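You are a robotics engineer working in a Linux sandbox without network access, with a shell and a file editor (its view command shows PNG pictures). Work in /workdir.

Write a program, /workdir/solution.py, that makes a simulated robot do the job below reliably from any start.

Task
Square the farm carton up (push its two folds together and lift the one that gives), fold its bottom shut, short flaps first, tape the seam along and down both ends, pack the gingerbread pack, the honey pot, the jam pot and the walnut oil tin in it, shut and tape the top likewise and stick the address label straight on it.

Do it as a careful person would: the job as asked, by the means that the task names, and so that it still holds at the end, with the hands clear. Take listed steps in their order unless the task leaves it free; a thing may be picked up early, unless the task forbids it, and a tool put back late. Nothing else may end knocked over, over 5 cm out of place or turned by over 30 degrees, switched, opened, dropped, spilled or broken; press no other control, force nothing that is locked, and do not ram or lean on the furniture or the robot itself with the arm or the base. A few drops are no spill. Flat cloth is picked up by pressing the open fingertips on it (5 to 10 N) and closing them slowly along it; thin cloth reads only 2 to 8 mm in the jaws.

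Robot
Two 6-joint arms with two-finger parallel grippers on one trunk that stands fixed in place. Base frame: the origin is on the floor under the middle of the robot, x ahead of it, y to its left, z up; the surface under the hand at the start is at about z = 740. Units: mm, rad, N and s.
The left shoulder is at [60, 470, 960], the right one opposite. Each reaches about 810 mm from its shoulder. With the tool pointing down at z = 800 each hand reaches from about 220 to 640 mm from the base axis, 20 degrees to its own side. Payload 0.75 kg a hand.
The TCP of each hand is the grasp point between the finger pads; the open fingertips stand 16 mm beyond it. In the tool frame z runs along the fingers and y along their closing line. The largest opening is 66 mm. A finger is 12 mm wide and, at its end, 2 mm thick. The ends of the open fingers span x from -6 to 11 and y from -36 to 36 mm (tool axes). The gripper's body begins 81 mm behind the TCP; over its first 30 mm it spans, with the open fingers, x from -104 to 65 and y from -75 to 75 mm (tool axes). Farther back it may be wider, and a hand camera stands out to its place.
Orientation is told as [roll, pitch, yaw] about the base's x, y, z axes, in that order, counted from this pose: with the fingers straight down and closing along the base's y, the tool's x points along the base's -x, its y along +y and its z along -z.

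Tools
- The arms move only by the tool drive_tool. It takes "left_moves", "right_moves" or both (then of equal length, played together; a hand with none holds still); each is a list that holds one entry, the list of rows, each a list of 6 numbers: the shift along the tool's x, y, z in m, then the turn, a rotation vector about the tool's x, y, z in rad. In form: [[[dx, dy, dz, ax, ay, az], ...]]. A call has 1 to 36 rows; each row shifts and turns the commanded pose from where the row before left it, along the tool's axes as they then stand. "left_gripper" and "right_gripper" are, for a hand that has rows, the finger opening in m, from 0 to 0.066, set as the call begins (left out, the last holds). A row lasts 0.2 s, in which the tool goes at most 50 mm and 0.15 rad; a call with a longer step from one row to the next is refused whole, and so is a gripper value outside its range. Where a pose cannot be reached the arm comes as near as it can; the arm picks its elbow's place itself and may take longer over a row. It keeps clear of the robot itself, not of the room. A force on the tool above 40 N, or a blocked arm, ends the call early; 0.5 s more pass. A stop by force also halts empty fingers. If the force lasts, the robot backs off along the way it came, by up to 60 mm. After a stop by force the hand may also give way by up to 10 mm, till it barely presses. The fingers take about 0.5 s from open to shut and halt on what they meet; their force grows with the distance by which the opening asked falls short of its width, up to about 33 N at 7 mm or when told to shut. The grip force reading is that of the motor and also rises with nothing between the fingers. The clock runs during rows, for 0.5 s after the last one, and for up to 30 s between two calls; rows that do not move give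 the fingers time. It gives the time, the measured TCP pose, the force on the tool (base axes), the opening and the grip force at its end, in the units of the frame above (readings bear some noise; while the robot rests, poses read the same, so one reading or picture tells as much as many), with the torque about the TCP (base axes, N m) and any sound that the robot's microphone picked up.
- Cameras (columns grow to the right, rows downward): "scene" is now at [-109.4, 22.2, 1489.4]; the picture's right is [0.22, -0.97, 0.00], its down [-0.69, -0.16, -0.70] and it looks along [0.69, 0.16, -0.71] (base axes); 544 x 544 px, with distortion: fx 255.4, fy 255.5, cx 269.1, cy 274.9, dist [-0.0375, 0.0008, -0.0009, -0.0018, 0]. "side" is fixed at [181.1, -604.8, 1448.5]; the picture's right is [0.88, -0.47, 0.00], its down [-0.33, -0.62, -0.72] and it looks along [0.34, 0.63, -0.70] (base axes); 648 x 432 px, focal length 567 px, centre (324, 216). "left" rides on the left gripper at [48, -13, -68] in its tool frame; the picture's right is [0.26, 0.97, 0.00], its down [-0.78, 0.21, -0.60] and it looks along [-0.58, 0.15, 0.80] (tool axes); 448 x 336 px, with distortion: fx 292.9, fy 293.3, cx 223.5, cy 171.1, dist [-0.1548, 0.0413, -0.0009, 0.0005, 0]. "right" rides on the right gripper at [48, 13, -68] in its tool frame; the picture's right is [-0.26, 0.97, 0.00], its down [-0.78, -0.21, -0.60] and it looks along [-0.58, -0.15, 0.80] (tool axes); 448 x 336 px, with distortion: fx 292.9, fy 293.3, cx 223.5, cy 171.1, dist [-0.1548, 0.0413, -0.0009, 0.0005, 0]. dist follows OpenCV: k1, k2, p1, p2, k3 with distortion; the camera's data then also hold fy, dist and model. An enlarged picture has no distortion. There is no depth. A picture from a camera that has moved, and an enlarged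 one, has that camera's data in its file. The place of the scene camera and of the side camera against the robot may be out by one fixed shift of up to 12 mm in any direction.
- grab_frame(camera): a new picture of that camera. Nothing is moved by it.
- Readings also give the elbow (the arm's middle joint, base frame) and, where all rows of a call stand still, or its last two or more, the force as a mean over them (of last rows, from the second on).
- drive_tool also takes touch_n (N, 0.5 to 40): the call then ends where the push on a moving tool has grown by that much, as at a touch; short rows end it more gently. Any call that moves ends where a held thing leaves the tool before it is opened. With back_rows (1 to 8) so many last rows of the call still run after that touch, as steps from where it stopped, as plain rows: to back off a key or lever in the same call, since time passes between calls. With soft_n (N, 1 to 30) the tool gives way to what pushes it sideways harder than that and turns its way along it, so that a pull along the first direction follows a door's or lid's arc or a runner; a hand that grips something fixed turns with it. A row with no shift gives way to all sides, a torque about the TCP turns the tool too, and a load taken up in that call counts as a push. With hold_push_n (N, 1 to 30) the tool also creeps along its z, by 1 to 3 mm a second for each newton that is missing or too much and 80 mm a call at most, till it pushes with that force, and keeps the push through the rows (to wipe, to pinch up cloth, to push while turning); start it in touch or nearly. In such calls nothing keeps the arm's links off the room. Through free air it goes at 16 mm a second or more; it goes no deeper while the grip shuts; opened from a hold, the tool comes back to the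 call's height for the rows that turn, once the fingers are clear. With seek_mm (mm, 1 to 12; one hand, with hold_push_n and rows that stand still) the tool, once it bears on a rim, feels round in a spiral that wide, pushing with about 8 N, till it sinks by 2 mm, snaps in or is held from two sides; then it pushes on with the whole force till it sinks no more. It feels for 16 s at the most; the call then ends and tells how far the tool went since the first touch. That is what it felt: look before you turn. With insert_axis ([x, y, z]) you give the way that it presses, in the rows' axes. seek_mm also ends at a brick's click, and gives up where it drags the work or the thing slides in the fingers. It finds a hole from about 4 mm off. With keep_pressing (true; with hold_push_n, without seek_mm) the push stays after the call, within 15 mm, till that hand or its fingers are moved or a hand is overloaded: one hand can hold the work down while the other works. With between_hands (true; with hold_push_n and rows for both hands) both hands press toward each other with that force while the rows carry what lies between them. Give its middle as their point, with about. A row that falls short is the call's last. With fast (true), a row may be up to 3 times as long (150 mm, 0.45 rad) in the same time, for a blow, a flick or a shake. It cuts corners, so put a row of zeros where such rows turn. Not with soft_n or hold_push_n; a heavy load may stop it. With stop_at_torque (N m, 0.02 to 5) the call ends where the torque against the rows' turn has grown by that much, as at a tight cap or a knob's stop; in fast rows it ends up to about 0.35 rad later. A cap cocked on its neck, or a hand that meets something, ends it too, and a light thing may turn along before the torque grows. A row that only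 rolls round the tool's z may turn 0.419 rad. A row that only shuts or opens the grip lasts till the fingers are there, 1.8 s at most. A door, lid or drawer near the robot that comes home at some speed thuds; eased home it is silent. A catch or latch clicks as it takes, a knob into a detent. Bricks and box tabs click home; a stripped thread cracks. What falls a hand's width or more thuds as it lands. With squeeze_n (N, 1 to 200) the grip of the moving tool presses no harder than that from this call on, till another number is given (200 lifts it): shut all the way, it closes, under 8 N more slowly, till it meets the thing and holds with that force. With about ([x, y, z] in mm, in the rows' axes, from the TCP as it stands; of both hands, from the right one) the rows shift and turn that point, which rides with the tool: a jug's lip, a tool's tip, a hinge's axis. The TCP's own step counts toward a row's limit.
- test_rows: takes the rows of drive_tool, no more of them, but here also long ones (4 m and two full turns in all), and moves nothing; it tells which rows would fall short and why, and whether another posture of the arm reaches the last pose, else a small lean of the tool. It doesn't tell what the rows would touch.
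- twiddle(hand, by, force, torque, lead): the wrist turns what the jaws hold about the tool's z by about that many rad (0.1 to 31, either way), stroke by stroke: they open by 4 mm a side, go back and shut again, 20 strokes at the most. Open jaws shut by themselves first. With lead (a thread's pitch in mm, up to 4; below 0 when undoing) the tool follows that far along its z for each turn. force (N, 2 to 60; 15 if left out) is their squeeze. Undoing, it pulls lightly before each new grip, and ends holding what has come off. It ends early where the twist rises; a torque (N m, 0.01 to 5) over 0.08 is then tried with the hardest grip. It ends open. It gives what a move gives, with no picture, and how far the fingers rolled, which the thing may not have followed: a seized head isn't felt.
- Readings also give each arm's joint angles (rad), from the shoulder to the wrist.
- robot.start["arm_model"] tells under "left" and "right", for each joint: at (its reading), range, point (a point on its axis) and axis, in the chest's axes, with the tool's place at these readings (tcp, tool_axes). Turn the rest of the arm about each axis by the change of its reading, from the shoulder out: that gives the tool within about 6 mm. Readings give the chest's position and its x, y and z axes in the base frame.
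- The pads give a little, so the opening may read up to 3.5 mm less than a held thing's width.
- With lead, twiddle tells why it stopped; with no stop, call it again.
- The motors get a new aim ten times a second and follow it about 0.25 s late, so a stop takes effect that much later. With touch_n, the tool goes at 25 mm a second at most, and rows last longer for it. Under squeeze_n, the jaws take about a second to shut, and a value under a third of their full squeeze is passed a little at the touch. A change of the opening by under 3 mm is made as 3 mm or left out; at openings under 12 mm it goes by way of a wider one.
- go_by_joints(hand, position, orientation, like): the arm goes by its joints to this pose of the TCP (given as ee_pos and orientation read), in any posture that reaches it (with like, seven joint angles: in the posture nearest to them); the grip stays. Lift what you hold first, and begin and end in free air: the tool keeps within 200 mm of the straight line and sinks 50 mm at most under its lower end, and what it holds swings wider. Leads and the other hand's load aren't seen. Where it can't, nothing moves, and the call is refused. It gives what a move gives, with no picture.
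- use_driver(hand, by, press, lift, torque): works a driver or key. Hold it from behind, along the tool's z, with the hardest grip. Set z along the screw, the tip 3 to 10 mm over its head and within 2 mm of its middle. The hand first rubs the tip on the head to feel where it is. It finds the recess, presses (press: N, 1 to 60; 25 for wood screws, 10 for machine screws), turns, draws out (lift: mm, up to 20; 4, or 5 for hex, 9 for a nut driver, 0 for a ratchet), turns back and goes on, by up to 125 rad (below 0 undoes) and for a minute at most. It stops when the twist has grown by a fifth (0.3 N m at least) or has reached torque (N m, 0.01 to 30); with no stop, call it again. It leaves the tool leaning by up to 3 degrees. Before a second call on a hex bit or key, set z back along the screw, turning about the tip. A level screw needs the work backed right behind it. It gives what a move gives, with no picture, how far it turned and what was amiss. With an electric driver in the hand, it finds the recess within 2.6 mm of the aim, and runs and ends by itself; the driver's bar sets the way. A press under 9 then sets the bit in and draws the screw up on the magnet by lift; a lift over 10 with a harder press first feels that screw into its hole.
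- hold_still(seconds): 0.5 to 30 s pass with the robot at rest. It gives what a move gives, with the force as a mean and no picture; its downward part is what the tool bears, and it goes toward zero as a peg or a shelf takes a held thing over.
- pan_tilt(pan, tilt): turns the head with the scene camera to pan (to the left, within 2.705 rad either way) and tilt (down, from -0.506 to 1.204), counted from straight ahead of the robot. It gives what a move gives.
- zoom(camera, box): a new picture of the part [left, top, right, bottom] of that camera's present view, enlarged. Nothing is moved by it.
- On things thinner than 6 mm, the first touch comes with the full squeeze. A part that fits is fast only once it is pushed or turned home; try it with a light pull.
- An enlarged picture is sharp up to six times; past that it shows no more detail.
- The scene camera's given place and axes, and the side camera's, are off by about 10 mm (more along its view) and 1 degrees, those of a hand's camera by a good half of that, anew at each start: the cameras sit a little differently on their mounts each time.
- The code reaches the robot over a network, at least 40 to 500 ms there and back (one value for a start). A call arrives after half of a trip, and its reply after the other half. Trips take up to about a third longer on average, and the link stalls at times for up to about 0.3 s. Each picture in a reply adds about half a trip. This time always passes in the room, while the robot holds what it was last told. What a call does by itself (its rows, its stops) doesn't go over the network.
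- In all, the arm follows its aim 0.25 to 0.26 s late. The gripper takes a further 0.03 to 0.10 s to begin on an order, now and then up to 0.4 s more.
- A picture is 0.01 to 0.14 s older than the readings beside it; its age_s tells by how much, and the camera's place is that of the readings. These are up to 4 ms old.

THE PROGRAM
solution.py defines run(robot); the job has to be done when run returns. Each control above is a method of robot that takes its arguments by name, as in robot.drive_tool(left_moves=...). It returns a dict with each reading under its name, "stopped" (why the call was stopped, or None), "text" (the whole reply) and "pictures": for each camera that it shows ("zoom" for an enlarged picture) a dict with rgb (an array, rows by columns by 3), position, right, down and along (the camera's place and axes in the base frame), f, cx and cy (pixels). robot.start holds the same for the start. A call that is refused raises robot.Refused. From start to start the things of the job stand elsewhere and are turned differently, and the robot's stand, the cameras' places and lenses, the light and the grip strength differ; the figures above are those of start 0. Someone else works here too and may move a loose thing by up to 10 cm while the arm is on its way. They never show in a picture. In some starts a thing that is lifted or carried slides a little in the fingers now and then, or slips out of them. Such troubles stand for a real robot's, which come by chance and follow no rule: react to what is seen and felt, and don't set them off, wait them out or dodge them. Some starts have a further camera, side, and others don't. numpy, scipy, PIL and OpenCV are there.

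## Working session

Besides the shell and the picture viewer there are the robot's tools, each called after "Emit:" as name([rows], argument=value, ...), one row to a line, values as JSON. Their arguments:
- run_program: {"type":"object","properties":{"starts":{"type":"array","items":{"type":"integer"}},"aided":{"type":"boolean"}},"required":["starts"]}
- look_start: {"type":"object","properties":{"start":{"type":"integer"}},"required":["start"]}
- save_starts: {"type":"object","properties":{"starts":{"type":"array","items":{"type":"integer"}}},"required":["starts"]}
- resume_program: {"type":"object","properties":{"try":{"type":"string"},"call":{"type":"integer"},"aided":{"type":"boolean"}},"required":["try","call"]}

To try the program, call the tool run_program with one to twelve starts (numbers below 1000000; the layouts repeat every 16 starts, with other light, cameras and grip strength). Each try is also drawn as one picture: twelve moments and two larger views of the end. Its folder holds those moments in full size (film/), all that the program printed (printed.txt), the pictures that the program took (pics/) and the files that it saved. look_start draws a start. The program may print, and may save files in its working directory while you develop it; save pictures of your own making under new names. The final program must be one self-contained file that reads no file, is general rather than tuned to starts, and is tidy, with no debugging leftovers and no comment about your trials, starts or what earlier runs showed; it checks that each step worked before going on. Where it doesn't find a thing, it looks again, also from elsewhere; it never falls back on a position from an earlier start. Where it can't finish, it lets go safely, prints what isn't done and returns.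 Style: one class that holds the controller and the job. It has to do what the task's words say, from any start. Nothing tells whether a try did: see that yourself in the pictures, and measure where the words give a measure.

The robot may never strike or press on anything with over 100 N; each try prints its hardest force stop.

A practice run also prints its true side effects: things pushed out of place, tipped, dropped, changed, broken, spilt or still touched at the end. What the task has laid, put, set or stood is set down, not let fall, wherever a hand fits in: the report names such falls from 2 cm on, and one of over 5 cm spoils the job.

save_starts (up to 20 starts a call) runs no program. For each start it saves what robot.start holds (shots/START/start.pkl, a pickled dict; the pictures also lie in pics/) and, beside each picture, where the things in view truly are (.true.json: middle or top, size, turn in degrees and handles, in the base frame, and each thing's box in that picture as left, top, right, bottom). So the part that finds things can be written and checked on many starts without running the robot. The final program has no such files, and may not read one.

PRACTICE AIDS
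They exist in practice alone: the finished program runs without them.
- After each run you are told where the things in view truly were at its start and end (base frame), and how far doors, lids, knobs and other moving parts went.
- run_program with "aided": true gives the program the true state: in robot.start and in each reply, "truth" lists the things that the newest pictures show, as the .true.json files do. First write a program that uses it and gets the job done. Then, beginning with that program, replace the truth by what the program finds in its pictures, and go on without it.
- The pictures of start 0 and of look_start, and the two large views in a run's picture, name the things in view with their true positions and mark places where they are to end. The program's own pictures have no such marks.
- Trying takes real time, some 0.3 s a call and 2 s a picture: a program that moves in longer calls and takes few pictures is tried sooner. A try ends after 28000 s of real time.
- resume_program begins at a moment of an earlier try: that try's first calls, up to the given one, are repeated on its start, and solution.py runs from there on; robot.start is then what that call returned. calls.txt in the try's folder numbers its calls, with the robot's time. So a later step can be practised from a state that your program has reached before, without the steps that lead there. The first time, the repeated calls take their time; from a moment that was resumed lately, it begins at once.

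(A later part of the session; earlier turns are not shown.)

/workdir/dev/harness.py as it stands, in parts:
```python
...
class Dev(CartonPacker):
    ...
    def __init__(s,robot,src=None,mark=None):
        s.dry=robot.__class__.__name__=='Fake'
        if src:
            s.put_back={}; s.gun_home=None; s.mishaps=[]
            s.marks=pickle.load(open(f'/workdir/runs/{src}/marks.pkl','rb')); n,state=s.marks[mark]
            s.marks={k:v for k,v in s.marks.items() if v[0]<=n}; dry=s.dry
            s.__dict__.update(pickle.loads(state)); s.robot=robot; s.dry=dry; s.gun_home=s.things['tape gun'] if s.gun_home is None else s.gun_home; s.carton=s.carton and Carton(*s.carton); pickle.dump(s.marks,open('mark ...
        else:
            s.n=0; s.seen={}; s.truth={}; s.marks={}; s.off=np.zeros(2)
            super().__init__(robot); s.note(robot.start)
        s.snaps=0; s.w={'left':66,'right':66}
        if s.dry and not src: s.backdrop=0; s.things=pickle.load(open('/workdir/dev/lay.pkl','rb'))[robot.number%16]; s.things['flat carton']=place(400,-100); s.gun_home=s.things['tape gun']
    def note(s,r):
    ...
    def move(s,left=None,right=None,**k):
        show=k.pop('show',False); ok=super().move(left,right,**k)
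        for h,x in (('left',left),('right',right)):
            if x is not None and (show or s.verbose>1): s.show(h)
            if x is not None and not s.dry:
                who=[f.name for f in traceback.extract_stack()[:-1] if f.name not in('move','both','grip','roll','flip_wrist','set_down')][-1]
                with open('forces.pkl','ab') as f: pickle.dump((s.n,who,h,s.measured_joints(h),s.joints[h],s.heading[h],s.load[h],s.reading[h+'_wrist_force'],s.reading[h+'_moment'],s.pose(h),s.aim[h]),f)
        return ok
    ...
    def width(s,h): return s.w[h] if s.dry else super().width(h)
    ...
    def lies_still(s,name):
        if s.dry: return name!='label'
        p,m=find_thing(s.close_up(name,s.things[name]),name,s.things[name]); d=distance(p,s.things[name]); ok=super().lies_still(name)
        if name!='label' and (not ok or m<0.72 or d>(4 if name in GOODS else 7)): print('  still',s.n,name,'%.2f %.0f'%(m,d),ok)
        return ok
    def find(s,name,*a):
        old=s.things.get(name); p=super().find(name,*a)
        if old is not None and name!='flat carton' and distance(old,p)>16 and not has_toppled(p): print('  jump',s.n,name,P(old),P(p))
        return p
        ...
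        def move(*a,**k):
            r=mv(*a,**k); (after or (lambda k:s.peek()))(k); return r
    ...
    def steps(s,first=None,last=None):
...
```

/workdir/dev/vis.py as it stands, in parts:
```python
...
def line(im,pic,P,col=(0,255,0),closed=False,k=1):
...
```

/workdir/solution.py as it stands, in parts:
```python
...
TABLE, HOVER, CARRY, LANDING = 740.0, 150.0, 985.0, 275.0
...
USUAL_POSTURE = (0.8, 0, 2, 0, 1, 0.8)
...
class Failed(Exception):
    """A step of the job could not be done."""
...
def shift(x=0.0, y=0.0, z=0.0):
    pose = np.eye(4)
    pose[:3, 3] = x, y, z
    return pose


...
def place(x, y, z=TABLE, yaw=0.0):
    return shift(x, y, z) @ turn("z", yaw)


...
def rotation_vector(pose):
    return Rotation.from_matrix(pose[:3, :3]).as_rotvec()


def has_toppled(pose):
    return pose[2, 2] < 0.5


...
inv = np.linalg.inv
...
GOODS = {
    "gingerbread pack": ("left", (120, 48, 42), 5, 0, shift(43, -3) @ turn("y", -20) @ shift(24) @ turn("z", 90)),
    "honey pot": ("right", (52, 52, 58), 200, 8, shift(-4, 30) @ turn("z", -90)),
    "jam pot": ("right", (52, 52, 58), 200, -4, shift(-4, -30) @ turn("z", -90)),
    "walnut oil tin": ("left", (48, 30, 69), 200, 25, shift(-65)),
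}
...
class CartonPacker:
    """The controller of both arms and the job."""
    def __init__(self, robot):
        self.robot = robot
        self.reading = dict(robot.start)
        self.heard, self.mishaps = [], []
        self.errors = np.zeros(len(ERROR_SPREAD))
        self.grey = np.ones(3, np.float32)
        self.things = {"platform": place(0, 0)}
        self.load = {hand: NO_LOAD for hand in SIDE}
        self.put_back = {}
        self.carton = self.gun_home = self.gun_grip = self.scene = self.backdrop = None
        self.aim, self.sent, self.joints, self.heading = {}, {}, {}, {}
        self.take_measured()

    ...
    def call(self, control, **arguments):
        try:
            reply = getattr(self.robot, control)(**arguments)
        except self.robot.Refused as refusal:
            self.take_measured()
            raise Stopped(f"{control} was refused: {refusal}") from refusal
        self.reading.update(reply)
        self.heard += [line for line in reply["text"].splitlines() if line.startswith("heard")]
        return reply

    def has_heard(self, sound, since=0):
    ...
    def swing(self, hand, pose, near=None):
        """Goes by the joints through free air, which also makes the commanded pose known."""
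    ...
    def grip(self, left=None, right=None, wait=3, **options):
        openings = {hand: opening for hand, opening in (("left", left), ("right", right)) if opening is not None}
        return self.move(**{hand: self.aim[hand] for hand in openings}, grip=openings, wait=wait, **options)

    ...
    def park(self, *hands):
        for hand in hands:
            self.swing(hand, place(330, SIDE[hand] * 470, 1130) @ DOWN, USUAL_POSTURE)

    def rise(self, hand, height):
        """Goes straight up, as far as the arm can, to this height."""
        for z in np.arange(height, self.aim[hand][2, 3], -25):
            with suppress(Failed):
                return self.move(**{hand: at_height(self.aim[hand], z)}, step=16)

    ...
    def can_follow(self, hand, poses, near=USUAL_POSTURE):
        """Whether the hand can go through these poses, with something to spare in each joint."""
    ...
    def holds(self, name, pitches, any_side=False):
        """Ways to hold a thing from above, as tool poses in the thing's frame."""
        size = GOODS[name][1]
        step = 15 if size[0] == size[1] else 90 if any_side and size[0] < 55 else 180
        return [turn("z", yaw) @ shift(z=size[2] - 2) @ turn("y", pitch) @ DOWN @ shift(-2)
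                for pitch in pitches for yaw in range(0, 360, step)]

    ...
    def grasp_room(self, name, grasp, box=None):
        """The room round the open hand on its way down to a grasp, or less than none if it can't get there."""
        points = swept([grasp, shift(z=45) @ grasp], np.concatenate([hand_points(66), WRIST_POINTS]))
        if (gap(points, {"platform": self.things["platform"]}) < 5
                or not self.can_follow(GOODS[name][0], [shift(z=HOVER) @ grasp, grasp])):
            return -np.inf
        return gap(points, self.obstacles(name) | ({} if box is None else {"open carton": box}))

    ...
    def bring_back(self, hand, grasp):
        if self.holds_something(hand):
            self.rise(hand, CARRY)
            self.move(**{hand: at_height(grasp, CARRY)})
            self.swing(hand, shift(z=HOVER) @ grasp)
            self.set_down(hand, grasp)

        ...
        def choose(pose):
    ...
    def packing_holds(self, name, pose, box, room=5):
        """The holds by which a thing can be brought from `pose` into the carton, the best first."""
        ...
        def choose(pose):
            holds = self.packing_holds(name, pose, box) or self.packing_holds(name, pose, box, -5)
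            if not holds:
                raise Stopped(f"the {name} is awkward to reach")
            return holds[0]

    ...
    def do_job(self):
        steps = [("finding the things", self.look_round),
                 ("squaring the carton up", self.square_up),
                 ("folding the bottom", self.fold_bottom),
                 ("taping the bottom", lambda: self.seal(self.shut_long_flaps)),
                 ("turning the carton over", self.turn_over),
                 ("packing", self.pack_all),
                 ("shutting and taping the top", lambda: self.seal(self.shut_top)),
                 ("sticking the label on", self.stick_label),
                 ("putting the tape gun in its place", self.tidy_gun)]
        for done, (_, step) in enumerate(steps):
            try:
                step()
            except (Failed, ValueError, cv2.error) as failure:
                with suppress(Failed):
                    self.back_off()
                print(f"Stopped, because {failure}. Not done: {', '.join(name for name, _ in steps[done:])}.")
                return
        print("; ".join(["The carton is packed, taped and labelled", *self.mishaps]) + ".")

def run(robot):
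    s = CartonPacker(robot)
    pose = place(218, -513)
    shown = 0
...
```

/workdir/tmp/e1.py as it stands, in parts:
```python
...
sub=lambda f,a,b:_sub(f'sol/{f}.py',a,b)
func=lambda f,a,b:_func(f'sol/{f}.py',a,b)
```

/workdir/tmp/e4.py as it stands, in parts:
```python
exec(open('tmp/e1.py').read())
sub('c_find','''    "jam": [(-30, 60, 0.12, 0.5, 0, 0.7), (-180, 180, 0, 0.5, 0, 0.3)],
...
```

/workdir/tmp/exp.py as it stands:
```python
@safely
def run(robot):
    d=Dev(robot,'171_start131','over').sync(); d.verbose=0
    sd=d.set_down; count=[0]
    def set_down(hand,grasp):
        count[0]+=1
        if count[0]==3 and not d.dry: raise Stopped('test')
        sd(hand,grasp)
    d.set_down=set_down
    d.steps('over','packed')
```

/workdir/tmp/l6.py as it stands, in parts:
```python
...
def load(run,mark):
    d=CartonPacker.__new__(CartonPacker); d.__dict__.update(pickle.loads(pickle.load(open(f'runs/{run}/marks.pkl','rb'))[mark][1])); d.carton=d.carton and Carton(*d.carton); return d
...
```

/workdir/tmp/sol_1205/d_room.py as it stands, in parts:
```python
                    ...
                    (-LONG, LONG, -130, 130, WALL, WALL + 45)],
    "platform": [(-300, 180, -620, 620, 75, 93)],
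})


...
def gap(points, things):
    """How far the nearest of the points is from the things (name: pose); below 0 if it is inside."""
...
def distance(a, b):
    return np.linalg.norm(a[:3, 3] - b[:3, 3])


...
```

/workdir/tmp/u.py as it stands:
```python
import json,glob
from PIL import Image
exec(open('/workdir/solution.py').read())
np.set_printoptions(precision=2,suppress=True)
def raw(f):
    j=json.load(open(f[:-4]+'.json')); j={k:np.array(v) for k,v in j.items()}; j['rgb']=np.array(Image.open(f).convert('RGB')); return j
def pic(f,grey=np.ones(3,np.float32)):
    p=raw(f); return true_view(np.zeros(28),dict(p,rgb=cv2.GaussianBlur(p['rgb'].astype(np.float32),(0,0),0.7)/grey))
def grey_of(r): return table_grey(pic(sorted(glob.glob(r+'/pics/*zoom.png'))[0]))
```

```bash
cd /workdir; sed -n 1,20p sol/d_room.py; python3 - <<'E'
exec(open('tmp/e1.py').read())
sub('d_room','''    "platform": [(-300, 180, -620, 620, 75, 93)],
''','''    "platform": [(-300, 180, -620, 620, 75, 93)],
    "shoulders": [(-10, 135, y - 75, y + 75, 93, 300) for y in (-470, 470)],
''')
sub('o_clear','''        if (gap(points, {"platform": self.things["platform"]}) < 5
                or not self.can_follow(''','''        if (gap(points, dict.fromkeys(("platform", "shoulders"), self.things["platform"])) < 5
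                or any(distance(grasp, other) < 15 and np.linalg.norm(rotation_vector(inv(grasp) @ other)) < 0.35
                       for other in self.blocked)
                or not self.can_follow(''')
func('o_clear','pick','''    def reach_for(self, name, grasp, look_again):
        """Brings the open hand down round a thing. False if that has been moved, or if the grasp proves blocked."""
        hand = GOODS[name][0]
        try:
            self.swing(hand, shift(z=HOVER) @ grasp, USUAL_POSTURE)
            self.move(**{hand: shift(z=55) @ grasp}, grip={hand: 66})
            return (not look_again or self.lies_still(name)) and self.move(**{hand: grasp}, step=12)
        except Stopped:
            self.blocked.append(grasp)
            return False

    def pick(self, name, choose):
        """Lifts a thing by the hold that `choose` gives for its pose, and gives that hold."""
        hand, size, squeeze = GOODS[name][:3]
        for attempt in range(8):
            pose = self.find(name)
            hold = choose(pose)
            grasp = pose @ hold
            if self.reach_for(name, grasp, attempt < 3 and not has_toppled(pose)):
                with suppress(Stopped):
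                    self.move(**{hand: grasp}, grip={hand: 0}, wait=6, squeeze_n=squeeze)
                    if abs(self.width(hand) + 2 - size[int(abs(hold[1, 1]) > 0.7)]) < 7:
                        self.move(**{hand: [shift(z=45) @ grasp, shift(z=HOVER) @ grasp]}, step=22)
                        self.put_back[hand] = lambda: self.bring_back(hand, grasp)
                        return hold
            self.grip(**{hand: 66})
            self.rise(hand, grasp[2, 3] + HOVER)
            self.park(hand)
        raise Failed(f"the {name} can't be picked up")
''')
sub('m_control','self.heard, self.mishaps = [], []','self.heard, self.mishaps, self.blocked = [], [], []')
sub('m_control','''        self.heard += [line for line in reply["text"].splitlines() if line.startswith("heard")]
        return reply
''','''        sounds = [line for line in reply["text"].splitlines() if line.startswith("heard")]
        self.heard += sounds
        if "left the tool" in (reply.get("stopped") or ""):
            self.mishaps.append(f"something slipped from the fingers at {self.reading['time']:.0f} s")
        if any("thud" in sound for sound in sounds):
            self.mishaps.append(f"something landed with a thud at {self.reading['time']:.0f} s")
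        return reply
''')
sub('y_job','''                print(f"Stopped, because {failure}. Not done: {', '.join(name for name, _ in steps[done:])}.")
                return
        print("; ".join(["The carton is packed, taped and labelled", *self.mishaps]) + ".")
''','''                print(f"Stopped, because {failure}. Not done: {', '.join(name for name, _ in steps[done:])}.")
                break
        else:
            print("The carton is packed, taped and labelled.")
        if self.mishaps:
            print(f"On the way, {'; '.join(self.mishaps)}.")
''')
E
sed -i 's/s.gun_home=None; s.mishaps=\[\]/s.gun_home=None; s.mishaps=[]; s.blocked=[]/' dev/harness.py
dev/final; awk 'length>120' solution.py | wc -l; grep -n "def distance" -A3 solution.py; sed -n '/def reach_for/,/def bring_back/p' solution.py | grep -n "def "
python3 - <<'E'
import pickle
exec(open('tmp/u.py').read())
class R: start=pickle.load(open('shots/10/start.pkl','rb'))
print(type(R.start['time']))
s=CartonPacker(R()); s.things.update(pickle.load(open('dev/lay.pkl','rb'))[10]); s.things.pop('flat carton',None); s.things['jam pot']=place(430,-422)
box=place(364,2,TABLE,-10)
for at in ((218,-513),(214,-417),(222,-470),(230,-560),(260,-500)):
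    pose=s.things['honey pot']=place(*at); all_=s.holds('honey pot',[8])
    def yaws(room): return [15*[np.allclose(h,a) for a in all_].index(True) for h in s.packing_holds('honey pot',pose,box,room)]
    print(at,yaws(5),yaws(-5),[(15*i,round(r)) for i,h in enumerate(all_) if (r:=s.grasp_room('honey pot',pose@h))>-99])
E
cp tmp/exp_batch.py tmp/exp.py; for n in 10 15 3 6; do dev/b $n -r 2>&1 | tail -1; done; dev/final
```

```text
# The room that things take up, as blocks about their poses on the table.
BULK = {name: [(-size[0] / 2, size[0] / 2, -size[1] / 2, size[1] / 2, -20, size[2])]
        for name, (_, size, *_) in GOODS.items()}
BULK.update({
    "tape gun": [(-153, -20, -30, 0, -20, 48), (-21, 91, -45, 66, -20, 58), (60, 155, -63, -20, -20, 58)],
    "label": [(-26, 92, -60, 60, -20, 75), (-50, 50, -32, 32, 70, 76)],
    "poster": [(max(0, z) / 2 - 4, 185, -210, 210, z - 20, z + 20) for z in range(0, 270, 20)],
    "carton": [(-LONG - 3, LONG + 3, -WIDE - 3, WIDE + 3, -20, WALL + 4)],
    "open carton": [(-LONG - 3, LONG + 3, -WIDE - 3, WIDE + 3, -20, WALL + FLAP),
                    (-LONG, LONG, -130, 130, WALL, WALL + 45)],
    "platform": [(-300, 180, -620, 620, 75, 93)],
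})


def lattice(x0, x1, y0, y1, z0, z1, spacing=22):
    axes = [np.linspace(a, b, int(np.ceil((b - a) / spacing)) + 1) for a, b in ((x0, x1), (y0, y1), (z0, z1))]
    return np.stack(np.meshgrid(*axes), -1).reshape(-1, 3)

2122 solution.py
0
616:def distance(a, b):
617-    return np.linalg.norm(a[:3, 3] - b[:3, 3])
618-
619-
1:    def reach_for(self, name, grasp, look_again):
12:    def pick(self, name, choose):
31:    def set_down(self, hand, grasp):
39:    def bring_back(self, hand, grasp):
<class 'float'>
(218, -513) [0, 345, 15] [0, 345, 15] [(0, 24), (15, 12), (345, 12)]
(214, -417) [0, 345, 15] [0, 345, 15] [(0, 21), (15, 8), (345, 8)]
(222, -470) [0, 345, 15] [0, 345, 15] [(0, 28), (15, 15), (345, 15)]
(230, -560) [345, 0, 15, 330, 30] [345, 0, 15, 330, 30] [(0, 32), (15, 22), (30, 12), (195, 5), (330, 12), (345, 22)]
(260, -500) [270, 285, 255, 300, 225, 315, 240, 330, 345, 0, 15, 30, 45, 60, 75] [270, 285, 255, 300, 225, 315, 240, 330, 345, 0, 15, 30, 45, 60, 75] [(0, 25), (15, 27), (30, 26), (45, 30), (60, 24), (75, 22), (90, 22), (105, 16), (120, 14), (135, 17), (225, 17), (240, 14), (255, 16), (270, 22), (285, 22), (300, 24), (315, 30), (330, 35), (345, 27)]
dry ok
dry ok
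dry ok
dry ok
2122 solution.py
```

```bash
cd /workdir; cp solution.py tmp/final_177.py; cp -r sol tmp/sol_1430; python3 -c "import ast;ast.parse(open('solution.py').read())"; tail -14 solution.py
```

```text
                step()
            except (Failed, ValueError, cv2.error) as failure:
                with suppress(Failed):
                    self.back_off()
                print(f"Stopped, because {failure}. Not done: {', '.join(name for name, _ in steps[done:])}.")
                break
        else:
            print("The carton is packed, taped and labelled.")
        if self.mishaps:
            print(f"On the way, {'; '.join(self.mishaps)}.")


def run(robot):
    CartonPacker(robot).do_job()
```

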